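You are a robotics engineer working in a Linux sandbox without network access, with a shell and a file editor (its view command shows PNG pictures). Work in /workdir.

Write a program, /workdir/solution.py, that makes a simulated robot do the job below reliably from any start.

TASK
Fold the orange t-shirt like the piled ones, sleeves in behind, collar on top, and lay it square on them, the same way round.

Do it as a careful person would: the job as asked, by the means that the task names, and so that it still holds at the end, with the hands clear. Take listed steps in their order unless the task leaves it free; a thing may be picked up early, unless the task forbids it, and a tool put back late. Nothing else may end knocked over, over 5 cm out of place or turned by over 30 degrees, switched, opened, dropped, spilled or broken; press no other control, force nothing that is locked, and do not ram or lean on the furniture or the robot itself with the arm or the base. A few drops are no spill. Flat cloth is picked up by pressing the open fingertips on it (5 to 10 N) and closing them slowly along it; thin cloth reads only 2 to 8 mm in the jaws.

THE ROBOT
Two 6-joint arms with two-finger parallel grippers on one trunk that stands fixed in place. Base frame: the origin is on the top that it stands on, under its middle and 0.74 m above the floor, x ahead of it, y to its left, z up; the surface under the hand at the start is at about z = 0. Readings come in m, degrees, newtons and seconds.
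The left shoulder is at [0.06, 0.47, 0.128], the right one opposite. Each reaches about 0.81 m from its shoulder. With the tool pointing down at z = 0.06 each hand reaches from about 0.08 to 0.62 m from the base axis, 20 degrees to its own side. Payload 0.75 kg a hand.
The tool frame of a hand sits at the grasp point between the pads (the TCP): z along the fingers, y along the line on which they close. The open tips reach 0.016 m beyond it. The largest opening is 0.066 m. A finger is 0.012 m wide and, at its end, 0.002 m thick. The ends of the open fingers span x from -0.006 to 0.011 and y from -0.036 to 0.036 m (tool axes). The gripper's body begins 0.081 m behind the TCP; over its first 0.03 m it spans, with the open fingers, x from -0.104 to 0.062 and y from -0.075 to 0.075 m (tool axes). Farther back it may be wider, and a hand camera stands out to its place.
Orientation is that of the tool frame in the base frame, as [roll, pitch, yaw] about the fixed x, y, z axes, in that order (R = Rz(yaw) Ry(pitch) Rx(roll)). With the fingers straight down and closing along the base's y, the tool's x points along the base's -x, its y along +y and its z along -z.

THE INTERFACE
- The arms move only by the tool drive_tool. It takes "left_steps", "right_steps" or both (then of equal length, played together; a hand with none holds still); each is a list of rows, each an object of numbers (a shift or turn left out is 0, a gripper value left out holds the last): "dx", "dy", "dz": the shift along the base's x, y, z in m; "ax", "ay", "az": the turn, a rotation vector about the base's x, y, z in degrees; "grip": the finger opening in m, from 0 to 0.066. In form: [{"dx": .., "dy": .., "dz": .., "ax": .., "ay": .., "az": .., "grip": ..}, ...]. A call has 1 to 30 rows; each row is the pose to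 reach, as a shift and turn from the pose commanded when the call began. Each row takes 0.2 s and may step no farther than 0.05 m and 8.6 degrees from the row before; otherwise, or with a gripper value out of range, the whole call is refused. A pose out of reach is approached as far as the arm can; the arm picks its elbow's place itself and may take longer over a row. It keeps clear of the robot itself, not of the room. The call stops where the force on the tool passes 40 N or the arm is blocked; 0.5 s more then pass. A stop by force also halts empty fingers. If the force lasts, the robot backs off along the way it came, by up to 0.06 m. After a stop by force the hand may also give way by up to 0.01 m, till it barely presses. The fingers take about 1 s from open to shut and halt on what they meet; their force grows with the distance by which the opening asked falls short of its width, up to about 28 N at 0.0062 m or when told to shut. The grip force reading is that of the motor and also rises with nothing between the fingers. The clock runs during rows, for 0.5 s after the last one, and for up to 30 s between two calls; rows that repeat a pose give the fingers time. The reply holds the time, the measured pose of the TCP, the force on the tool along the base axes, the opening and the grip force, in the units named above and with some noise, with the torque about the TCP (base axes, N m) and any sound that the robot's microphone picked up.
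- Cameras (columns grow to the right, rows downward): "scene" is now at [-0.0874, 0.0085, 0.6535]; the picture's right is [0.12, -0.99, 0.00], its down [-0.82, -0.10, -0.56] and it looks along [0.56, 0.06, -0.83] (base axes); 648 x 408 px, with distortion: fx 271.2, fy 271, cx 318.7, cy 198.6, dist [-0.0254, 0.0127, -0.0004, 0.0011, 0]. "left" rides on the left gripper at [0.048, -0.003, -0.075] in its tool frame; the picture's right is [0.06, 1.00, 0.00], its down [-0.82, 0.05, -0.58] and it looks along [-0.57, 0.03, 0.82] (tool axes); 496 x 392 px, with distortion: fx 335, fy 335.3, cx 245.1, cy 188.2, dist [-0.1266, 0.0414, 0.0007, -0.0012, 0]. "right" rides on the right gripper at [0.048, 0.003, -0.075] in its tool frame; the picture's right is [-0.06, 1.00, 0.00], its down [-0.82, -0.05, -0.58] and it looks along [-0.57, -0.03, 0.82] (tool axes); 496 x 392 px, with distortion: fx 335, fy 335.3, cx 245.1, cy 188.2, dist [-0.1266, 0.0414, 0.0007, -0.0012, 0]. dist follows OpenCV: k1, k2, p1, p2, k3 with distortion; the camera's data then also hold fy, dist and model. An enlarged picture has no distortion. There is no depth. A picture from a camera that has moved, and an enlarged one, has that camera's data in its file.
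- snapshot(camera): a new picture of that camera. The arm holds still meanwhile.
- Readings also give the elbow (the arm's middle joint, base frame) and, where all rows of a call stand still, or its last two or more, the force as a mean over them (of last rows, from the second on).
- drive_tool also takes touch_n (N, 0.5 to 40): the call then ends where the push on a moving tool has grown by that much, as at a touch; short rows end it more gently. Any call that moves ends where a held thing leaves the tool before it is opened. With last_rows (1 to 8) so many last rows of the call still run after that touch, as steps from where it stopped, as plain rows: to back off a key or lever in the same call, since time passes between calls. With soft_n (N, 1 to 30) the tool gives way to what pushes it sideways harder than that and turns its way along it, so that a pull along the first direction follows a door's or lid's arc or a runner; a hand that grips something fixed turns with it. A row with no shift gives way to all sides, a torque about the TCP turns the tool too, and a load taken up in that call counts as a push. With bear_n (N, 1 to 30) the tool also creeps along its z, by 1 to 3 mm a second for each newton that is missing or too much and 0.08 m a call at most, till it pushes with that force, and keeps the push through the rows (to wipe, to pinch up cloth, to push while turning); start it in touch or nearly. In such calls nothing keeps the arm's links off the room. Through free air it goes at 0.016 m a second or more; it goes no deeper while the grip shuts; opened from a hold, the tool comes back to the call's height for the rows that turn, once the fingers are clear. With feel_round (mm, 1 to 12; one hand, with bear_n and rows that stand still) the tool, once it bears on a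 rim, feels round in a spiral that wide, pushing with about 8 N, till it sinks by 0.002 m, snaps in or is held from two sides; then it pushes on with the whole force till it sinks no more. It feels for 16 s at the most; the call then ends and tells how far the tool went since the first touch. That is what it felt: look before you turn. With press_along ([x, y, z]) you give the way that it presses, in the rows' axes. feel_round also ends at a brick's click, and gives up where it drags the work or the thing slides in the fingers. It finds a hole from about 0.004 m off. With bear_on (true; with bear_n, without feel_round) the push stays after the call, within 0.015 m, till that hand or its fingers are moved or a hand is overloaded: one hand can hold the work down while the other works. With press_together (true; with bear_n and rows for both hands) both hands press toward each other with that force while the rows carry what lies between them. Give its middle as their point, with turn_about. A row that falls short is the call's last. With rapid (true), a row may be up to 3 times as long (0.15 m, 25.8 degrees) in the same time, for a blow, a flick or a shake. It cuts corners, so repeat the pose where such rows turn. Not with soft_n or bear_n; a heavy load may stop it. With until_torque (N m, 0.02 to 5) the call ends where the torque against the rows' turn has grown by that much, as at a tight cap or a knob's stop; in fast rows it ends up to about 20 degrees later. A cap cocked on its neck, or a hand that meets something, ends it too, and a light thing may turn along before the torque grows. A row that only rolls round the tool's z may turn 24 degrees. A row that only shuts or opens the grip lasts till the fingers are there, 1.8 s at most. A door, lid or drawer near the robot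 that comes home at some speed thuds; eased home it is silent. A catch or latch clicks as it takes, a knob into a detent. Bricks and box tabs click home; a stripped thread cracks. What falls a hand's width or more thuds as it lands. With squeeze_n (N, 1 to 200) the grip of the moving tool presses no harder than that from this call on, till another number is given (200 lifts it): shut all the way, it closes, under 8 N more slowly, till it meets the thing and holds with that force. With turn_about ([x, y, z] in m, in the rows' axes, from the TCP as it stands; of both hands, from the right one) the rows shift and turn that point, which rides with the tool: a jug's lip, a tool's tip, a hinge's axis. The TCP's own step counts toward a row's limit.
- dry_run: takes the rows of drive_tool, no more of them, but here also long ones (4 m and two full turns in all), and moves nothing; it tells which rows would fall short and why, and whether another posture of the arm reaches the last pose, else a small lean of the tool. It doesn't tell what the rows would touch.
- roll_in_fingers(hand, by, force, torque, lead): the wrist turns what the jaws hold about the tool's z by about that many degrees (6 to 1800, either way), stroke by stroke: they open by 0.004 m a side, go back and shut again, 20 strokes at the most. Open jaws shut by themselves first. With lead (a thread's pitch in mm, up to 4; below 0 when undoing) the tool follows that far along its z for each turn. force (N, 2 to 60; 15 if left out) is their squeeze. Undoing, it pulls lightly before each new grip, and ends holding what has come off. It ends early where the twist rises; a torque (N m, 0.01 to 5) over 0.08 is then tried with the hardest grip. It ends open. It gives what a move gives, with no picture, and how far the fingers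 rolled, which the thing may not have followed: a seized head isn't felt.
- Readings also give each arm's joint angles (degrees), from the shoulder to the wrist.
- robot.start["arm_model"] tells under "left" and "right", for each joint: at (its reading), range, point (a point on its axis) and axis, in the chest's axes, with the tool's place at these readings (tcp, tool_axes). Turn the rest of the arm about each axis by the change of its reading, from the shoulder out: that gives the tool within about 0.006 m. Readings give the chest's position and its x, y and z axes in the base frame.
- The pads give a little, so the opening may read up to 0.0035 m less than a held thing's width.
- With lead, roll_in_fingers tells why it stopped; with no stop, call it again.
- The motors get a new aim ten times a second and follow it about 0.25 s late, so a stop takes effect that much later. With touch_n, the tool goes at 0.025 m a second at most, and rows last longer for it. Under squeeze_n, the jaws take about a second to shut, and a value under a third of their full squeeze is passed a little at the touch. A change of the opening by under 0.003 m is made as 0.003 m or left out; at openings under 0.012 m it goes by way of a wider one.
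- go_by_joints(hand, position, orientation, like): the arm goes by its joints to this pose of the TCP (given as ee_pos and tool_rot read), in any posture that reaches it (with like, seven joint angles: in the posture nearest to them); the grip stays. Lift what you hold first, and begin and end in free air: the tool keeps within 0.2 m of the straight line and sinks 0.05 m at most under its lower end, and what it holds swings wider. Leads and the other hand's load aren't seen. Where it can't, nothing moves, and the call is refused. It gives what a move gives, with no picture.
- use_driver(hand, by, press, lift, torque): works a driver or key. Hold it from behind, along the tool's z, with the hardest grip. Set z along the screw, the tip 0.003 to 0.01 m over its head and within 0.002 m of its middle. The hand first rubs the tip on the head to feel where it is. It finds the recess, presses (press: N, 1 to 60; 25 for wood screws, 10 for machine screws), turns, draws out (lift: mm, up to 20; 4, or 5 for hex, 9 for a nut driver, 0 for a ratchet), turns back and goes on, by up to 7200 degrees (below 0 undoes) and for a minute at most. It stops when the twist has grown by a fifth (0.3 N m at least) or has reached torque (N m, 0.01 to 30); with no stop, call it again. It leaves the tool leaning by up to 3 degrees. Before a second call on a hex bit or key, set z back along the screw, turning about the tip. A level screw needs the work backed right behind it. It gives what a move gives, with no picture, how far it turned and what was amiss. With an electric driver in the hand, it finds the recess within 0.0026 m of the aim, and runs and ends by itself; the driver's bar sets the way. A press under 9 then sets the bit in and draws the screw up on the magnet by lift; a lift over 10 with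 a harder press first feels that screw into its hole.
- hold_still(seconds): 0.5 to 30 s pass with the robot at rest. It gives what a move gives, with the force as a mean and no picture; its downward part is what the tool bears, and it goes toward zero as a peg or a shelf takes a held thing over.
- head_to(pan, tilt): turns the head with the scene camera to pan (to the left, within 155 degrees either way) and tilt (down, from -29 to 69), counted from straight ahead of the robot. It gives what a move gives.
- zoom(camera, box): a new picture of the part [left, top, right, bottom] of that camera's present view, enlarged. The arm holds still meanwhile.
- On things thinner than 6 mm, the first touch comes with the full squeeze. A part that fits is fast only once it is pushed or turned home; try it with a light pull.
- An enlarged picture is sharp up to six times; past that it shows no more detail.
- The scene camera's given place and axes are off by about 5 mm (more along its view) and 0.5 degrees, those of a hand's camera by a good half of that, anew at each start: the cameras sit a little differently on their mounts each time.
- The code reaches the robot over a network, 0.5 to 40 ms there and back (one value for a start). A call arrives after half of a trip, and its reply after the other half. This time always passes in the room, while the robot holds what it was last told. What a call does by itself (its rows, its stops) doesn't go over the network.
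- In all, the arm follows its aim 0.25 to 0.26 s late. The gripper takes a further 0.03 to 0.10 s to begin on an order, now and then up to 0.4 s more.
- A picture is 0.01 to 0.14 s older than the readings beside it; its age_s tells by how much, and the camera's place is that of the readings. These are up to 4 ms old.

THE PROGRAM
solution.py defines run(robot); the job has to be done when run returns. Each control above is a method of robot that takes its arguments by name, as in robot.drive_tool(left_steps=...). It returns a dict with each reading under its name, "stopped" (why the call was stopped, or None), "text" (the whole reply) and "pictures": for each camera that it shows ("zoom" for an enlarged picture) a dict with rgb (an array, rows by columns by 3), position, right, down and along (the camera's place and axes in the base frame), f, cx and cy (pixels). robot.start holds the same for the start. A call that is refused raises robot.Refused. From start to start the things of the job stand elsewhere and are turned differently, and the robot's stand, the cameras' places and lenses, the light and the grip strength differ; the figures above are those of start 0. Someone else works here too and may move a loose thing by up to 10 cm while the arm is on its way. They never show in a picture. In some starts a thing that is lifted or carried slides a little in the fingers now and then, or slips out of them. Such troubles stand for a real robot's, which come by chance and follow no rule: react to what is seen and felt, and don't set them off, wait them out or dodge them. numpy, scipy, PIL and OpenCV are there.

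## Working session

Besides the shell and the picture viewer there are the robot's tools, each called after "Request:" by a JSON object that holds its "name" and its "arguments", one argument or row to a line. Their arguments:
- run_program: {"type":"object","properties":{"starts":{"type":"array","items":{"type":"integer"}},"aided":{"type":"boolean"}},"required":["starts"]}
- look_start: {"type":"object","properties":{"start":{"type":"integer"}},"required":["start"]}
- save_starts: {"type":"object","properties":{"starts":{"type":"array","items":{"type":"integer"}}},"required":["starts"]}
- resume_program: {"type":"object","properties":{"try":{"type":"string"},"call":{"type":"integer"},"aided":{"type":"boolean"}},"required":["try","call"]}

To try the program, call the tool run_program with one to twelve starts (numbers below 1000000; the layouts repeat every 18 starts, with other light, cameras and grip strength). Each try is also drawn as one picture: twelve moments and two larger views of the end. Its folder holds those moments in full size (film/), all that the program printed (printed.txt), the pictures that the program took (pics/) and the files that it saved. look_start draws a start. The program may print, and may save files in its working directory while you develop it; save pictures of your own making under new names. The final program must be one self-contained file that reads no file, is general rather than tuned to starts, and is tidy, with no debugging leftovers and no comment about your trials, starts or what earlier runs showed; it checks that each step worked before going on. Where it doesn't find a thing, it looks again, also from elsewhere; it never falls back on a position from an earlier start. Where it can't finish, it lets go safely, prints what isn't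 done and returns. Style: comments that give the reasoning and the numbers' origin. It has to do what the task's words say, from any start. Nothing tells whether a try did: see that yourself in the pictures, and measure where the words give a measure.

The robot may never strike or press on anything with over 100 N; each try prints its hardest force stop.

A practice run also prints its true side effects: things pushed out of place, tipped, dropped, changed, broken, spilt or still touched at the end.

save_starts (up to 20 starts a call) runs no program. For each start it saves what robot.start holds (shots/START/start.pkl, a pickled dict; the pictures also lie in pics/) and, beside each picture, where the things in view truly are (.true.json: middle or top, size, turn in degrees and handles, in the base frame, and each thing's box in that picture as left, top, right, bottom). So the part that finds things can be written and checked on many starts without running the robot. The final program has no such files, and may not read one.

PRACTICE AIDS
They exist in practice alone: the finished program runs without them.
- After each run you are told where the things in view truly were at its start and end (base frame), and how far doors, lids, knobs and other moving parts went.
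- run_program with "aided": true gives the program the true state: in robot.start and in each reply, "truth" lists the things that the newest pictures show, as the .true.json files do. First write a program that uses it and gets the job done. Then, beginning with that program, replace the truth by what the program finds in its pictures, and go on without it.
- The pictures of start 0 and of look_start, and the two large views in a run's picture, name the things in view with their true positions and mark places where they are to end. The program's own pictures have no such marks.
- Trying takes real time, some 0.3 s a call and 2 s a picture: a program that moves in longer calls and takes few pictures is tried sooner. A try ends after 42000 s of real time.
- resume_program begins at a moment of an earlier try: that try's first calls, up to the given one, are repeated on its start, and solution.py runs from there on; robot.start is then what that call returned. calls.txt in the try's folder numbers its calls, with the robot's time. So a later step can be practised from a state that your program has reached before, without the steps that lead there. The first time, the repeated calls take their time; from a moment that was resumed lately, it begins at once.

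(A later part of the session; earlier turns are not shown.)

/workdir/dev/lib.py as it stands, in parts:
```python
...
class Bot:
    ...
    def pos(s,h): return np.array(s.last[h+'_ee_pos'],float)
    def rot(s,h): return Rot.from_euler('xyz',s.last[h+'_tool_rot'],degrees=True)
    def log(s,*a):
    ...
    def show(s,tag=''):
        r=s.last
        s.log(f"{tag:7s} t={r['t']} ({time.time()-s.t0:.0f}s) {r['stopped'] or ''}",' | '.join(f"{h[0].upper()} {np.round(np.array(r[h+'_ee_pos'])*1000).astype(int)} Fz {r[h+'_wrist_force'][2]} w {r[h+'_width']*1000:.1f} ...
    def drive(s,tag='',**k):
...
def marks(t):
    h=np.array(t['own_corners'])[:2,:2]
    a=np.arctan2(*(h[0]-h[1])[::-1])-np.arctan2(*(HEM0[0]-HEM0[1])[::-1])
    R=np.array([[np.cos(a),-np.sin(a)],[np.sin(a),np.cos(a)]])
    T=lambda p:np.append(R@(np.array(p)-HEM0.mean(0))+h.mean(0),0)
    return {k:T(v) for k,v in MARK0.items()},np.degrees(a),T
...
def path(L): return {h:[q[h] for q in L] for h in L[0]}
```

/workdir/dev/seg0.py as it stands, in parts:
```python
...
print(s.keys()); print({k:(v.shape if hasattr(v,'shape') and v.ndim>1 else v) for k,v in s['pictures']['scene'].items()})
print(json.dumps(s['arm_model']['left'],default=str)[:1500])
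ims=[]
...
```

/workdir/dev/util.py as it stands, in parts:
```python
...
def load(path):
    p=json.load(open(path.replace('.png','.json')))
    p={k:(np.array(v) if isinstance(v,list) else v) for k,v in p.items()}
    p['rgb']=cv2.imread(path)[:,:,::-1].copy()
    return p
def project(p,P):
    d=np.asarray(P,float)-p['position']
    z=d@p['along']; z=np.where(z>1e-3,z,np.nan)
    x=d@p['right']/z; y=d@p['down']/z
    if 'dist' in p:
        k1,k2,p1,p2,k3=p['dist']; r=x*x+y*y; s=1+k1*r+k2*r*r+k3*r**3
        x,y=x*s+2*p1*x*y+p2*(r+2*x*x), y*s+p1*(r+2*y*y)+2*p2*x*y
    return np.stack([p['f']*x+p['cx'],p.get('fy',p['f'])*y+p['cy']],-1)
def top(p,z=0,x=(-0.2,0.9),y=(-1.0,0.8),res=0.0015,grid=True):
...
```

```bash
cd /workdir; cat > dev/piles.py <<'E'
import sys,pickle,json; sys.path.insert(0,'/workdir/dev')
from util import *
from lib import marks
ims=[]
for n in range(18):
    s=pickle.load(open(f'shots/{n}/start.pkl','rb')); p=s['pictures']['scene']
    t=json.load(open(f'shots/{n}/pics/000_scene.true.json')); t=t if isinstance(t,list) else t['things']
    m,a,T=marks([x for x in t if x['name']=='work t-shirt'][0])
    f=[x for x in t if x['name']!='work t-shirt']
    print(n,m['SR'][:2].round(2),round(a-19),[{k:v for k,v in x.items() if k not in('box',)} for x in f])
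    im=top(p,0.039,(0.05,0.8),(-1.0,-0.15),0.0025)
    ims.append(im)
cv2.imwrite('view/s.png',np.vstack([np.hstack(ims[i:i+6]) for i in range(0,18,6)]))
E
python3 dev/piles.py
```

```text
0 [ 0.23 -0.18] -19 []
1 [ 0.31 -0.21] -10 []
2 [ 0.35 -0.15] 4 []
3 [ 0.35 -0.25] -16 [{'name': 'folded work t-shirt', 'centre': [0.452, -0.654, 0.029], 'size': [0.286, 0.372, 0.02], 'yaw': -80.0, 'tilt': 0, 'foot_top_z': [0.02, 0.039]}, {'name': 'folded work t-shirt', 'centre': [0.468, -0.65, 0.009], 'size': [0.286, 0.372, 0.02], 'yaw': -83.0, 'tilt': 0, 'foot_top_z': [-0.004, 0.022]}]
4 [ 0.33 -0.15] -10 []
5 [ 0.42 -0.01] -5 [{'name': 'folded work t-shirt', 'centre': [0.366, -0.402, 0.029], 'size': [0.286, 0.372, 0.02], 'yaw': -85.0, 'tilt': 0, 'foot_top_z': [0.02, 0.039]}, {'name': 'folded work t-shirt', 'centre': [0.383, -0.403, 0.009], 'size': [0.286, 0.372, 0.02], 'yaw': -87.0, 'tilt': 0, 'foot_top_z': [-0.004, 0.022]}]
6 [ 0.3  -0.13] -24 []
7 [ 0.26 -0.17] -28 []
8 [ 0.44 -0.22] 5 [{'name': 'folded work t-shirt', 'centre': [0.399, -0.583, 0.029], 'size': [0.286, 0.372, 0.02], 'yaw': -82.0, 'tilt': 0, 'foot_top_z': [0.02, 0.039]}, {'name': 'folded work t-shirt', 'centre': [0.415, -0.58, 0.009], 'size': [0.286, 0.372, 0.02], 'yaw': -84.0, 'tilt': 0, 'foot_top_z': [-0.004, 0.022]}]
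9 [ 0.41 -0.14] 0 []
10 [ 0.26 -0.16] -27 []
11 [ 0.3  -0.21] -17 []
12 [ 0.28 -0.15] -23 []
13 [ 0.25 -0.19] -31 []
14 [ 0.34 -0.24] -5 []
15 [ 0.39 -0.22] 6 []
16 [ 0.25 -0.18] -32 []
17 [ 0.4  -0.22] -6 []
```

View /workdir/view/s.png

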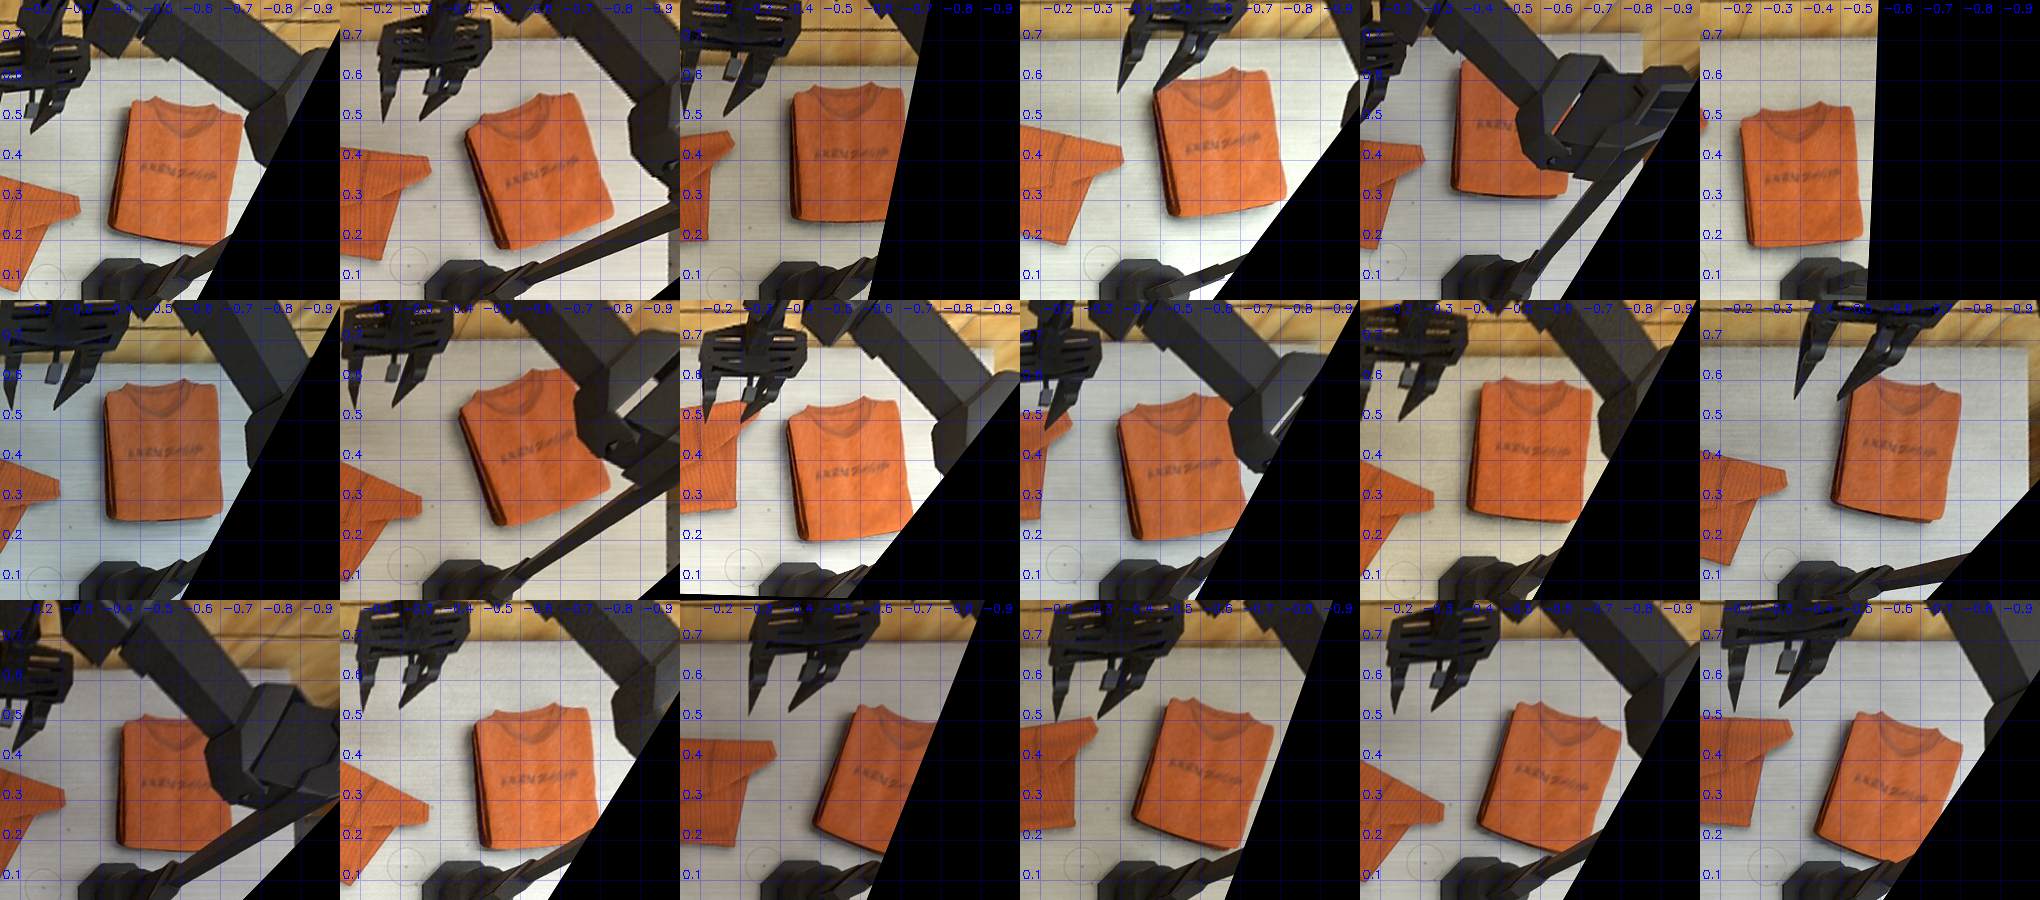

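```bash
cd /workdir; python3 dev/grid.py 006 420 left,zoom,scene 2,3,5,6 1,3,6,13; grep -E "^(spread|hang)" runs/006_start{1,3,6,13}/log.txt | cut -c1-170
```

```text
runs/006_start1/log.txt:spread  t=26.1 (778s)  L [377 293 382] Fz -3.2 w 3.4/27 | R [ 382 -295  418] Fz -4.1 w 1.8/27
runs/006_start1/log.txt:hang    t=29.1 (844s)  L [590 294 551] Fz -3.1 w 3.3/26 | R [ 593 -293  571] Fz -3.3 w 1.4/27
runs/006_start3/log.txt:spread  t=28.7 (835s)  L [380 298 382] Fz -3.9 w 3.1/34 | R [ 379 -295  409] Fz -2.9 w 2.0/33
runs/006_start3/log.txt:hang    t=31.8 (907s)  L [592 292 557] Fz -1.4 w 2.9/33 | R [ 595 -293  578] Fz -3.8 w 2.0/33
runs/006_start6/log.txt:spread  t=26.9 (866s) stopped in row 8 (left hand): the held thing left the tool; the commanded pose is now the measured one L [328 198 238] Fz -1
runs/006_start6/log.txt:hang    t=30.4 (945s)  L [437 290 585] Fz -2.2 w 0.0/26 | R [ 436 -291  627] Fz -4.7 w 1.1/30
runs/006_start13/log.txt:spread  t=30.4 (833s)  L [377 294 385] Fz -3.1 w 2.4/10 | R [ 380 -293  418] Fz -4.0 w 3.1/34
runs/006_start13/log.txt:hang    t=32.9 (884s)  L [437 290 581] Fz 0.7 w 2.4/10 | R [ 437 -291  623] Fz -0.4 w 3.1/33
```

View /workdir/view/g.png

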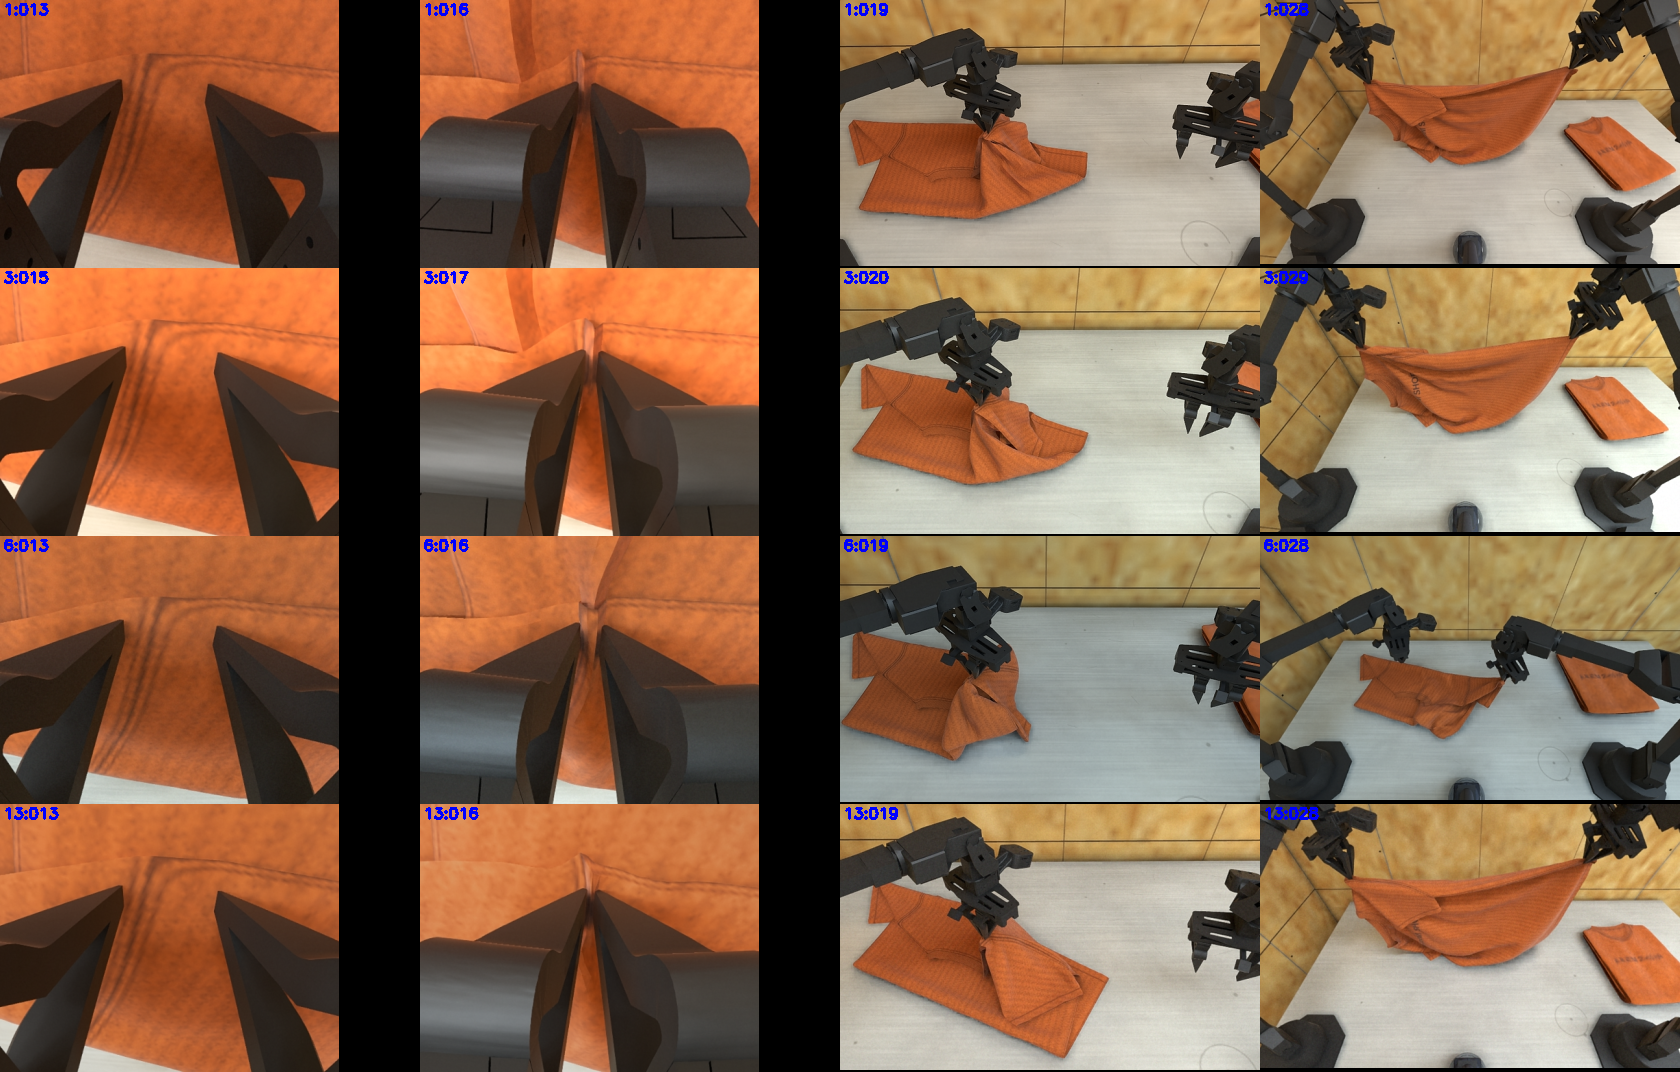

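```bash
cd /workdir; cat > dev/sol.py <<'E'
import cv2
import numpy as np
from scipy import ndimage, optimize
from scipy.spatial.transform import Rotation, Slerp

HANDS = ('left', 'right')
UP = np.array([0.0, 0.0, 1.0])
TIP = 0.016
WRIST = 0.2
REACH = 0.575

P = dict(pinch_n=3.0, pinch_w=0.032, z1=(0.386, 0.396), span1=0.60, z2=(0.305, 0.295), turn2=-20.0, top=0.36, transfer='A', deep=0.026)

LOOSE = np.array([(0.122, -0.158), (0.151, -0.142), (0.125, 0.334), (0.111, 0.421), (0.103, 0.580), (0.080, 0.584),
                  (-0.033, 0.490), (-0.019, 0.445), (-0.146, 0.432), (-0.140, -0.073), (0.055, -0.096), (0.095, -0.151)])


class Failed(Exception):
    pass


def note(*a):
    print(*a)


def unit(angle):
    return np.array([np.cos(np.radians(angle)), np.sin(np.radians(angle))])


def azimuth(v):
    return float(np.degrees(np.arctan2(v[1], v[0])))


def wrap(angle):
    return (angle + 180.0) % 360.0 - 180.0


def at(xy, z):
    return np.array([xy[0], xy[1], z])


class Frame:
    def __init__(self, origin, angle):
        self.origin, self.angle = np.array(origin[:2], float), float(angle)
        self.x, self.y = unit(angle), unit(angle + 90)

    def world(self, p):
        return self.origin + np.asarray(p, float) @ np.array([self.x, self.y])

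    def local(self, p):
        return (np.asarray(p, float)[..., :2] - self.origin) @ np.array([self.x, self.y]).T

    def __repr__(self):
        return f'Frame({np.round(self.origin, 3)}, {self.angle:.1f})'


# ---------------------------------------------------------------- seeing

def project(cam, points):
    d = points - cam['position']
    depth = d @ cam['along']
    depth = np.where(depth > 0.01, depth, np.nan)
    x, y = d @ cam['right'] / depth, d @ cam['down'] / depth
    r2 = x * x + y * y
    if 'dist' in cam:
        k1, k2, p1, p2, k3 = cam['dist']
        s = np.where(r2 < 3.0, 1 + k1 * r2 + k2 * r2 ** 2 + k3 * r2 ** 3, np.nan)
        x, y = x * s + 2 * p1 * x * y + p2 * (r2 + 2 * x * x), y * s + p1 * (r2 + 2 * y * y) + 2 * p2 * x * y
    uv = np.stack([cam['f'] * x + cam['cx'], cam.get('fy', cam['f']) * y + cam['cy']], -1)
    return np.nan_to_num(uv, nan=-100.0).astype(np.float32)


class Plan:
    def __init__(self, cam, z, low=(-0.05, -1.0), high=(0.8, 0.9), step=0.002):
        self.low, self.step = np.array(low, float), step
        x, y = np.meshgrid(np.arange(low[0], high[0], step), np.arange(low[1], high[1], step), indexing='ij')
        self.xy = np.stack([x, y], -1)
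        uv = project(cam, np.stack([x, y, np.full_like(x, z)], -1))
        smooth = cv2.GaussianBlur(cam['rgb'].astype(np.float32), (0, 0), 0.8)
        self.rgb = cv2.remap(smooth, uv[..., 0], uv[..., 1], cv2.INTER_LINEAR)
        log = np.log(self.rgb + 8)
        self.orange = log[..., 0] - 1.5 * log[..., 1] + 0.5 * log[..., 2]
        self.bright = self.rgb.max(-1) / np.percentile(smooth.max(-1), 90)
        self.seen = self.bright > 0.42
        self.cloth = self.seen & (self.orange > 0.12)

    def index(self, p):
        i = np.rint((np.asarray(p) - self.low) / self.step).astype(int)
        return tuple(np.clip(i[..., k], 0, self.seen.shape[k] - 1) for k in (0, 1))

    def blobs(self):
        labels, count = ndimage.label(ndimage.binary_opening(self.cloth, iterations=1))
        areas = np.bincount(labels.ravel()) * self.step ** 2
        return [ndimage.binary_fill_holes(labels == k) for k in range(1, count + 1) if areas[k] > 0.02]

    def rim(self, mask):
        hidden = ndimage.binary_dilation(ndimage.binary_opening(~self.seen & ~mask, iterations=3), iterations=4)
        return self.xy[mask & ~ndimage.binary_erosion(mask) & ~hidden]

    def edge(self, p, out, inside=0.04, outside=0.05, mask=None):
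        mask = self.cloth if mask is None else mask
        t = np.arange(outside, -inside, -0.001)
        found = []
        for side in (-0.004, 0.0, 0.004):
            i = self.index(p + side * np.array([-out[1], out[0]]) + t[:, None] * out)
            on, bare = mask[i], self.seen[i] & ~mask[i]
            starts = [k for k in range(8, len(t) - 5) if on[k:k + 5].all() and not on[k - 1]]
            if starts and bare[starts[0] - 8:starts[0]].sum() >= 3:
                found.append(t[starts[0]])
        return float(np.median(found)) if len(found) >= 2 else None


def outline_distance(polygon, points):
    a, b = polygon, np.roll(polygon, -1, 0)
    d = points[:, None] - a
    t = np.clip((d * (b - a)).sum(-1) / ((b - a) ** 2).sum(-1), 0, 1)
    return np.linalg.norm(d - t[..., None] * (b - a), axis=-1).min(1)


def fit_outline(polygon, rim, angles):
    rim = rim[::max(1, len(rim) // 300)]
    best = None
    for angle in angles:
        origin = (rim.max(0) + rim.min(0)) / 2 - Frame((0, 0), angle).world((polygon.max(0) + polygon.min(0)) / 2)
        fit = optimize.least_squares(lambda q: outline_distance(polygon, Frame(q, q[2] * 100).local(rim)),
                                     [*origin, angle / 100], loss='soft_l1', f_scale=0.004, max_nfev=40)
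        if best is None or fit.cost < best.cost:
            best = fit
    return Frame(best.x, wrap(best.x[2] * 100)), float(np.mean(best.fun < 0.012))


def fit_line(t, value):
    keep = np.ones(len(t), bool)
    for _ in range(4):
        line = np.polyfit(t[keep], value[keep], 1)
        error = np.abs(np.polyval(line, t) - value)
        keep = error <= max(0.004, np.percentile(error, 70))
    return line


class Shape:
    """A flat shirt; its frame's y points to the collar."""

    def __init__(self, plan, mask, collar_about):
        self.plan, self.mask = plan, mask
        self.points = plan.xy[mask]
        box = cv2.minAreaRect((self.points * 1000).astype(np.float32))
        angle = collar_about - 90 + ((box[2] - collar_about + 45) % 90 - 45)
        self.frame = Frame(self.points.mean(0), angle)
        for _ in range(2):
            self.measure()
            self.frame = Frame(self.frame.origin, self.frame.angle - np.degrees(np.arctan((self.low[0] + self.high[0]) / 2)))
        self.measure()

    def profile(self, axis):
        q = self.frame.local(self.points)
        cell = np.rint(q[:, axis] / 0.004).astype(int)
        cells = np.unique(cell)
        return cells * 0.004, ndimage.minimum(q[:, 1 - axis], cell, cells), ndimage.maximum(q[:, 1 - axis], cell, cells)

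    def measure(self):
        y, low, high = self.profile(1)
        body = (y > y[0] + 0.04) & (y < y[-1] - 0.08)
        self.low, self.high = fit_line(y[body], low[body]), fit_line(y[body], high[body])
        x, foot, head = self.profile(0)
        self.foot = float(np.median(foot))
        self.area = len(self.points) * self.plan.step ** 2
        # collar tips
        gap = int(round(0.154 / 0.004))
        peak = ndimage.maximum_filter1d(head, 5)
        if len(x) <= gap + 2:
            raise Failed('no collar')
        score = [peak[k] + peak[k + gap] - np.median(head[k + 8:k + gap - 8]) for k in range(len(x) - gap)]
        k = int(np.argmax(ndimage.uniform_filter1d(np.array(score), 5, mode='nearest')))
        self.collar = np.array([(x[k] + x[k + gap]) / 2, (peak[k] + peak[k + gap]) / 2])
        self.notch = float(self.collar[1] - np.median(head[k + 8:k + gap - 8]))
        self.length = self.collar[1] - self.foot

    def side(self, sign, y):
        return float(np.polyval(self.high if sign > 0 else self.low, y))

    def width(self, y):
        return self.side(1, y) - self.side(-1, y)

    def outward(self, sign):
        slope = (self.high if sign > 0 else self.low)[0]
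        return sign * unit(self.frame.angle - np.degrees(np.arctan(slope)))

    def edge_point(self, sign, y):
        p = self.frame.world((self.side(sign, y), y))
        out = self.outward(sign)
        return p + (self.plan.edge(p, out, mask=self.mask) or 0.0) * out

    def end(self, sign, head):
        y = self.collar[1] - 0.03 if head else self.foot
        along = self.frame.y if head else -self.frame.y
        p = self.edge_point(sign, y - 0.03 if head else y + 0.03) - 0.024 * self.outward(sign)
        return self.frame.local(p + (self.plan.edge(p, along, 0.04, 0.1, self.mask) or 0.03) * along)[1]

    def __repr__(self):
        c = self.collar
        return (f'Shape {self.frame} length {self.length:.3f} widths {self.width(c[1] - 0.06):.3f} {self.width(self.foot + 0.02):.3f} '
                f'collar->low {c[0] - self.side(-1, c[1] - 0.06):.3f} ->high {self.side(1, c[1] - 0.06) - c[0]:.3f} notch {self.notch:.3f} area {self.area:.3f}')


# ---------------------------------------------------------------- moving

def pointing(yaw, tilt=0.0, toward=0.0):
    down = Rotation.from_euler('z', yaw, degrees=True) * Rotation.from_euler('y', 180, degrees=True)
    return Rotation.from_rotvec(np.radians(tilt) * at(unit(toward - 90), 0)) * down


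class Arms:
    def __init__(self, robot):
        self.robot, self.last = robot, robot.start
        chest = np.array(robot.start['chest position'])
        self.shoulder = {h: chest + robot.start['arm_model'][h]['point'][1] for h in HANDS}

    def pos(self, hand):
        return np.array(self.last[hand + '_ee_pos'], float)

    def rot(self, hand):
        return Rotation.from_euler('xyz', self.last[hand + '_tool_rot'], degrees=True)

    def width(self, hand):
        return self.last[hand + '_width']

    def push(self, hand):
        return self.last[hand + '_wrist_force'][2]

    def pose(self, hand, p, yaw, toward, tilt=0.0):
        for lean in np.arange(tilt, 101.0, 2.0):
            rot = pointing(yaw, lean, toward)
            if np.linalg.norm(p - rot.apply(WRIST * UP) - self.shoulder[hand]) <= REACH:
                break
        return p, rot

    def touching(self, hand, xy, yaw):
        radial = azimuth(xy - self.shoulder[hand][:2])
        toward = yaw if abs(wrap(radial - yaw)) < 90 else yaw + 180
        for lean in np.arange(0.0, 53.0, 2.0):
            rot = pointing(yaw, lean, toward)
            if np.linalg.norm(at(xy, 0.03) - rot.apply((WRIST + TIP) * UP) - self.shoulder[hand]) <= REACH:
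                return rot
        raise Failed('out of reach')

    def drive(self, rows, **options):
        self.last = self.robot.drive_tool(**{h + '_steps': r for h, r in rows.items()}, **options)
        return self.last['stopped']

    def still(self, hands, rows, **options):
        return self.drive({h: rows for h in hands}, **options)

    def follow(self, path, speed=0.2, grip=None, **options):
        hands = list(path[0])
        now = {h: (self.pos(h), self.rot(h)) for h in hands}
        poses = [now]
        for stop in path:
            stop = {h: (stop[h][0], now[h][1] if stop[h][1] is None else stop[h][1]) for h in hands}
            count = max(max(np.linalg.norm(stop[h][0] - now[h][0]) / (0.2 * speed),
                            np.degrees((stop[h][1] * now[h][1].inv()).magnitude()) / 8.0) for h in hands)
            turn = {h: Slerp([0, 1], Rotation.concatenate([now[h][1], stop[h][1]])) for h in hands}
            for f in np.linspace(0, 1, max(1, int(np.ceil(count))) + 1)[1:]:
                poses.append({h: (now[h][0] + f * (stop[h][0] - now[h][0]), turn[h](f)) for h in hands})
            now = stop
        for first in range(0, len(poses) - 1, 30):
            rows = {h: [] for h in hands}
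            for h in hands:
                p0, r0 = poses[first][h]
                for pose in poses[first + 1:first + 31]:
                    values = (*(pose[h][0] - p0), *(pose[h][1] * r0.inv()).as_rotvec(degrees=True))
                    rows[h].append(dict(zip(('dx', 'dy', 'dz', 'ax', 'ay', 'az'), map(float, values))))
                    if grip is not None:
                        rows[h][-1]['grip'] = grip
            if self.drive(rows, **options):
                return self.last['stopped']
        return None

    def shifted(self, hands, shift):
        return {h: (self.pos(h) + shift, None) for h in hands}


# ---------------------------------------------------------------- the job

class Grip:
    def __init__(self, point, out, end=None, margin=0.018, deep=0.026):
        self.point, self.out, self.end, self.margin, self.deep = np.array(point), out, end, margin, deep


class Job:
    def __init__(self, robot):
        self.robot, self.arms = robot, Arms(robot)
        self.pile = None
        self.middle = 0.0

    def picture(self, camera='scene'):
        return self.robot.snapshot(camera=camera)['pictures'][camera]

    def park(self, hands=HANDS):
        arms = self.arms
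        rise = {h: (at(arms.pos(h), max(arms.pos(h)[2], 0.12)), None) for h in hands}
        away = {}
        for h in hands:
            side = 1 if h == 'left' else -1
            away[h] = (np.array([0.24, side * 0.56, 0.3]), pointing(0))
        arms.follow([rise, away], speed=0.24)

    def shirt(self, z=0.006):
        plan = Plan(self.picture(), z)
        blobs = [b for b in plan.blobs() if np.linalg.norm(plan.xy[b].mean(0) - self.pile.origin) > 0.2]
        if not blobs:
            raise Failed('no shirt')
        return plan, max(blobs, key=np.sum)

    def loose_shirt(self):
        plan, mask = self.shirt()
        frame, share = fit_outline(LOOSE, plan.rim(mask), range(-60, 61, 30))
        note('loose', frame, share)
        if share < 0.7:
            raise Failed('loose shirt not recognised')
        return frame

    def shape(self, collar_about, z=0.006):
        shape = Shape(*self.shirt(z), collar_about)
        note(shape)
        return shape

    def tcp(self, xy, z, rot):
        return at(xy, z) - rot.apply(TIP * UP), rot

    def bear(self, hands, force, rows=5):
        arms = self.arms
        for _ in range(4):
            arms.still(hands, [{}] * rows, bear_n=force, press_along=[0, 0, -1])
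            if all(0.5 * force < arms.push(h) < force + 4 for h in hands):
                return
            rows = 3

    def slide(self, now, goal, spots):
        arms = self.arms
        turn = wrap(goal.angle - now.angle)
        between = lambda f: Frame(now.origin + f * (goal.origin - now.origin), now.angle + f * turn)
        rot = {h: arms.touching(h, now.world(spots[h]), now.angle) for h in spots}
        arms.follow([{h: self.tcp(now.world(spots[h]), 0.055, rot[h]) for h in spots}], speed=0.24, grip=0.02)
        arms.follow([{h: self.tcp(now.world(spots[h]), 0.012, rot[h]) for h in spots}])
        self.bear(spots, 3)
        height = {h: (arms.pos(h) + arms.rot(h).apply(TIP * UP))[2] for h in spots}
        path = [{h: self.tcp(between(f).world(spots[h]), height[h], arms.touching(h, between(f).world(spots[h]), between(f).angle)) for h in spots}
                for f in (0.25, 0.5, 0.75, 1)]
        arms.follow(path, speed=0.15, bear_n=3, press_along=[0, 0, -1])

    def aim(self, hand, grip, floor):
        plan = Plan(self.picture(hand), floor + 0.006, grip.point - 0.1, grip.point + 0.1, 0.001)
        point = grip.point
        back = 0.0 if grip.end is None else 0.012 * grip.end
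        across = plan.edge(point - back, grip.out, 0.035, 0.04)
        if across is not None:
            point = point + across * grip.out
        along = None
        if grip.end is not None:
            along = plan.edge(point - (grip.deep - 0.008) * grip.out, grip.end, 0.02, 0.06)
            if along is not None:
                point = point + (along - grip.margin) * grip.end
        note('  aim', hand, across, along)
        return point

    def grasp(self, grips, yaws, floor=0.0):
        arms = self.arms
        gap = 0.018
        opening = max(g.deep for g in grips.values()) + gap
        spot = lambda h, p: p + (opening / 2 - grips[h].deep) * grips[h].out
        rot = {h: arms.touching(h, spot(h, g.point), yaws[h]) for h, g in grips.items()}
        view = {h: spot(h, g.point) - 0.02 * unit(yaws[h]) for h, g in grips.items()}
        arms.follow([{h: self.tcp(view[h], floor + 0.08, rot[h]) for h in grips},
                     {h: self.tcp(view[h], floor + 0.04, rot[h]) for h in grips}], speed=0.24, grip=opening)
        points = {h: self.aim(h, g, floor) for h, g in grips.items()}
        arms.follow([{h: self.tcp(spot(h, points[h]), floor + 0.03, rot[h]) for h in grips}], speed=0.1)
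        arms.follow([{h: self.tcp(spot(h, points[h]), floor + 0.008, rot[h]) for h in grips}], speed=0.1)
        self.bear(grips, 5, 4)
        for h in grips:
            self.picture(h)
        arms.still(grips, [{'grip': 0.0}], bear_n=5, press_along=[0, 0, -1])
        for h in grips:
            self.picture(h)
        if any(arms.width(h) < 0.0008 for h in grips):
            raise Failed('missed')

    def carry(self, path, speed=0.2):
        if self.arms.follow(path, speed=speed):
            raise Failed(self.arms.last['stopped'])
        self.picture()

    def release(self, hands):
        arms = self.arms
        arms.still(hands, [{'grip': 0.035}])
        arms.follow([{h: (arms.pos(h) - arms.rot(h).apply(0.05 * UP) + 0.02 * UP, None) for h in hands}])

    def take_shoulder(self, loose):
        arms = self.arms
        spot = loose.world((0.008, 0.023))
        rot = arms.touching('left', spot, loose.angle + 19)
        force = P['pinch_n']
        arms.follow([{'left': self.tcp(spot, 0.05, rot)}], speed=0.24, grip=P['pinch_w'])
        for _ in range(5):
            arms.follow([{'left': self.tcp(spot, 0.013, rot)}], speed=0.1)
            self.bear(['left'], force, 6)
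            self.picture('left')
            arms.still(['left'], [{'grip': 0.0}], bear_n=force, press_along=[0, 0, -1])
            self.picture('left')
            note('  pinch', force, arms.width('left'))
            if 0.001 < arms.width('left') < 0.0035:
                return
            force = force + 1 if arms.width('left') < 0.001 else max(1.0, force - 1)
            arms.still(['left'], [{'grip': P['pinch_w']}])
            arms.follow([arms.shifted(['left'], 0.02 * UP)])
        raise Failed('shoulder')

    def hung(self, frame, span, x, heights, yaws, tilt=0.0):
        return {h: self.arms.pose(h, at(frame.world((x, side * span / 2)), z), yaws[h], frame.angle, tilt)
                for h, side, z in zip(HANDS, (1, -1), np.broadcast_to(heights, 2))}

    def first_side(self):
        arms = self.arms
        loose = self.loose_shirt()
        goal = Frame((0.30, 0.02), -19)
        self.slide(loose, goal, {'left': (0.037, 0.38), 'right': (0.035, 0.019)})
        self.park()
        loose = self.loose_shirt()
        self.take_shoulder(loose)
        self.carry([arms.shifted(['left'], 0.06 * UP), {'left': (arms.pos('left') + [0, 0.12, 0.15], pointing(loose.angle - 21))}])
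        out = unit(loose.angle - 96)
        self.grasp({'right': Grip(loose.world((0.045, -0.094)), out, unit(loose.angle - 6))}, {'right': loose.angle - 6})
        frame, yaws, span = Frame((0, self.middle), 0), dict.fromkeys(HANDS, -90), P['span1']
        z = np.array(P['z1'])
        hung = lambda x, h, s=span: self.hung(frame, s, x, h, yaws)
        self.carry([arms.shifted(HANDS, 0.05 * UP), hung(0.33, (0.25, 0.29), 0.5), hung(0.38, (0.38, 0.41)), hung(0.42, z + 0.15), hung(0.43, z + 0.22)])
        self.carry([hung(0.40, z + 0.18), hung(0.19, z - 0.008)])
        self.carry([hung(0.23, z - 0.06), hung(0.52, (0.06, 0.07)), hung(0.565, 0.03)])
        self.release(HANDS)
        self.park()

    def second_side(self):
        arms = self.arms
        shape = self.shape(90)
        out = shape.outward(-1)
        along = unit(azimuth(out) - 90)
        grips = {'left': Grip(shape.edge_point(-1, shape.end(-1, True) - 0.018), out, along),
                 'right': Grip(shape.edge_point(-1, shape.end(-1, False) + 0.018), out, -along)}
        self.grasp(grips, {'left': azimuth(-along), 'right': azimuth(along)})
        span = np.linalg.norm(arms.pos('left') - arms.pos('right'))
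        centre = (arms.pos('left') + arms.pos('right')) / 2
        start = Frame(centre, azimuth(-out))
        frame = Frame((0.37, self.middle), P['turn2'])
        yaws = lambda f: {'left': f.angle - 90, 'right': f.angle + 90}
        z = np.array(P['z2'])
        hung = lambda x, h, tilt=0.0: self.hung(frame, span, x, h, yaws(frame), tilt)
        self.carry([self.hung(start, span, 0.01, 0.08, yaws(start)), self.hung(start, span, 0.12, 0.3, yaws(start)), hung(-0.04, 0.45), hung(-0.07, z + 0.255)])
        self.carry([hung(-0.05, z + 0.21), hung(0.16, z - 0.008)])
        self.carry([hung(0.12, z - 0.06), hung(-0.095, 0.06, 20), hung(-0.13, 0.026, 36)])
        self.release(HANDS)
        self.park()

    def halve(self):
        arms = self.arms
        shape = self.shape(90 + P['turn2'])
        y = shape.collar[1] - P['top']
        grips = {'left': Grip(shape.edge_point(-1, y), shape.outward(-1)), 'right': Grip(shape.edge_point(1, y), shape.outward(1))}
        angle = shape.frame.angle + 90
        self.grasp(grips, dict.fromkeys(HANDS, angle))
        span = np.linalg.norm(arms.pos('left') - arms.pos('right'))
        start = Frame((arms.pos('left') + arms.pos('right')) / 2, angle)
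        end = Frame((0, self.middle - 0.03), 0)
        hung = lambda f, x, z: self.hung(f, span, x, z, dict.fromkeys(HANDS, f.angle))
        half = Frame((0.44, self.middle - 0.02), angle / 2)
        self.carry([arms.shifted(HANDS, 0.08 * UP), hung(start, 0, 0.3), hung(start, 0, 0.41)])
        self.carry([hung(half, 0, 0.42), hung(end, 0.53, 0.41)])
        self.carry([hung(end, 0.52, 0.37), hung(end, 0.22, 0.07), hung(end, 0.17, 0.03)])
        self.release(HANDS)
        self.park()

    def transfer(self):
        arms, pile = self.arms, self.pile
        shape = self.shape(0, 0.01)
        mid = (shape.side(1, shape.foot + 0.05) + shape.side(-1, shape.foot + 0.05)) / 2
        angle = shape.frame.angle + 90
        if P['transfer'] == 'A':
            deep = P['deep']
            self.grasp({'right': Grip(shape.frame.world((mid, shape.foot)), -shape.frame.y, deep=deep)}, {'right': angle + 90})
            start = Frame(arms.pos('right'), angle)
            pose = lambda f, x, z, tilt=0.0: {'right': arms.pose('right', at(f.world((x, 0)), z), f.angle + 90, f.angle, tilt)}
            between = Frame((0.45, -0.3), (angle + pile.angle) / 2)
            self.carry([pose(start, 0.02, 0.1), pose(start, 0.16, 0.33), pose(start, 0.2, 0.45)])
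            self.carry([pose(between, 0, 0.46), pose(pile, 0.2, 0.45)])
            self.carry([pose(pile, 0.2, 0.4), pose(pile, 0.0, 0.22)])
            self.carry([pose(pile, -0.13, 0.1, 20), pose(pile, -0.18, 0.068, 40)])
        else:
            self.grasp({'right': Grip(shape.edge_point(1, shape.foot + shape.length * 0.5), shape.outward(1))}, {'right': angle})
            start = Frame(arms.pos('right'), angle)
            pose = lambda f, y, z, tilt=0.0: {'right': (at(f.world((0, y)), z), pointing(f.angle, tilt, f.angle + 90))}
            h = P['lift']
            self.carry([pose(start, -0.02, 0.1), pose(start, -0.06, h), pose(pile, 0.2, h)])
            self.carry([pose(pile, -0.05, h)])
            self.carry([pose(pile, -0.11, 0.1, 20), pose(pile, -0.135, 0.068, 35)])
        self.release(['right'])
        self.park(['right'])
        self.picture()
E
cat > dev/rig.py <<'E'
import sys,os,time,traceback,numpy as np
sys.path.insert(0,'/workdir/dev')
def log(*a):
    with open('log.txt','a') as f: print(*a,file=f)
def start_no(): return int(os.getcwd().split('start')[-1].split('_')[0])
class Spy:
    """logs every call"""
    def __init__(s,r): s._r=r; s.start=r.start; s.Refused=r.Refused; s.t0=time.time(); s.n=0; s.truth={}
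    def __getattr__(s,name):
        f=getattr(s._r,name)
        def g(**k):
            r=f(**k); s.n+=1
            for t in r.get('truth',[]): s.truth.setdefault(t['name'],t)
            who=[fr.name for fr in traceback.extract_stack()[-6:-1] if fr.name not in('drive','follow','still','run','<dictcomp>','<module>','picture')][-2:]
            if name=='drive_tool':
                hs=[h for h in('left','right') if h+'_steps' in k]
                log(f"{s.n:3d} {'.'.join(who):22s} t={r['t']} ({time.time()-s.t0:.0f}s)",' | '.join(f"{h[0].upper()} {np.round(np.array(r[h+'_ee_pos'])*1000).astype(int)} Fz {r[h+'_wrist_force'][2]} w {r[h+'_width']*1000:.1f}/{r[h+'_gripper_force']:.0f}" for h in hs),r['stopped'] or '')
                extra=[l for l in r['text'].split('\n') if l and not l.startswith(('t:','left_','right_','chest','head'))]
                if extra: log('      >',' '.join(extra)[:260])
            elif name in('snapshot','zoom'): log(f"{s.n:3d}   [{k['camera']}]")
            return r
        return g
E
cat > dev/t1.py <<'E'
import sys,pickle,json,glob,time; sys.path.insert(0,'/workdir/dev')
from util import load
import sol; from sol import *
from lib import marks
for n in range(18):
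    s=pickle.load(open(f'shots/{n}/start.pkl','rb')); p=s['pictures']['scene']
    t=json.load(open(f'shots/{n}/pics/000_scene.true.json')); t=t if isinstance(t,list) else t['things']
    m,a,T=marks([x for x in t if x['name']=='work t-shirt'][0])
    t0=time.time(); pl=Plan(p,0.006); b=max(pl.blobs(),key=lambda b:pl.xy[b].mean(0)[1]); f,sh=fit_outline(LOOSE,pl.rim(b),range(-60,61,30))
    print(n,len(pl.blobs()),((f.origin-m['SR'][:2])*1000).round(),round(f.angle-a+19,1),round(sh,2),round(time.time()-t0,2))
for f in ['006_start8/pics/037_scene','006_start13/pics/037_scene','006_start1/pics/037_scene']:
    p=load('runs/'+f+'.png'); pl=Plan(p,0.006); b=max(pl.blobs(),key=lambda b:pl.xy[b].mean(0)[1]); S=Shape(pl,b,90); print(S,S.frame.world(S.collar))
    print(S.edge_point(-1,S.end(-1,True)-0.018),S.edge_point(-1,S.end(-1,False)+0.018),S.outward(-1))
ims=[]
for f in sorted(glob.glob('runs/006_start*/pics/02[2-5]_right.png')):
    p=load(f); c=(p['position']+p['along']*0.1)[:2]; pl=Plan(p,0.006,c-0.1,c+0.1,0.001)
    im=pl.rgb[:,:,::-1].astype(np.uint8); k=np.zeros_like(im); k[pl.seen]=200; k[pl.cloth]=(0,100,255); ims.append(np.vstack([im[:200,:200],k[:200,:200]]))
cv2.imwrite('view/s.png',np.hstack(ims))
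E
python3 dev/t1.py
```

```text
0 2 [3. 0.] 0.1 1.0 0.24
1 2 [-0. -8.] 0.3 1.0 0.18
2 2 [-5.  1.] -0.4 1.0 0.17
3 2 [3. 6.] 0.2 0.99 0.18
4 2 [ 9. -1.] 0.7 1.0 0.17
5 2 [7. 1.] 0.5 1.0 0.17
6 2 [-3.  3.] -0.3 0.98 0.2
7 2 [-1. -1.] 0.5 0.99 0.21
8 2 [-9.  3.] -0.3 0.97 0.19
9 2 [4. 1.] -0.7 0.98 0.19
10 2 [11.  5.] -0.4 0.99 0.2
11 2 [-6.  8.] -0.1 1.0 0.19
12 2 [-13.   7.] 0.1 1.0 0.2
13 2 [-2. -0.] 0.2 0.98 0.2
14 2 [ 1. -6.] -0.4 1.0 0.18
15 2 [-5.  3.] -0.4 1.0 0.22
16 2 [ 4. -3.] 0.4 0.96 0.19
17 2 [ 1. -6.] -0.3 0.99 0.21
Shape Frame([ 0.383 -0.004], 0.7) length 0.688 widths 0.291 0.380 collar->low 0.116 ->high 0.174 notch 0.019 area 0.224 [0.35106188 0.36697745]
[0.24558655 0.34011208] [ 0.19948499 -0.30926379] [-0.99809974  0.0616191 ]
Shape Frame([ 0.385 -0.01 ], 0.8) length 0.696 widths 0.292 0.374 collar->low 0.109 ->high 0.182 notch 0.021 area 0.228 [0.34365774 0.36502414]
[0.23918455 0.33975981] [ 0.1994306  -0.32230782] [-0.99862562  0.05241054]
Shape Frame([0.363 0.021], -2.6) length 0.680 widths 0.536 0.377 collar->low 0.173 ->high 0.363 notch 0.020 area 0.297 [0.29111315 0.36613317]
[0.11398376 0.32931702] [ 0.15774861 -0.31474622] [-0.99665715 -0.0816978 ]
```

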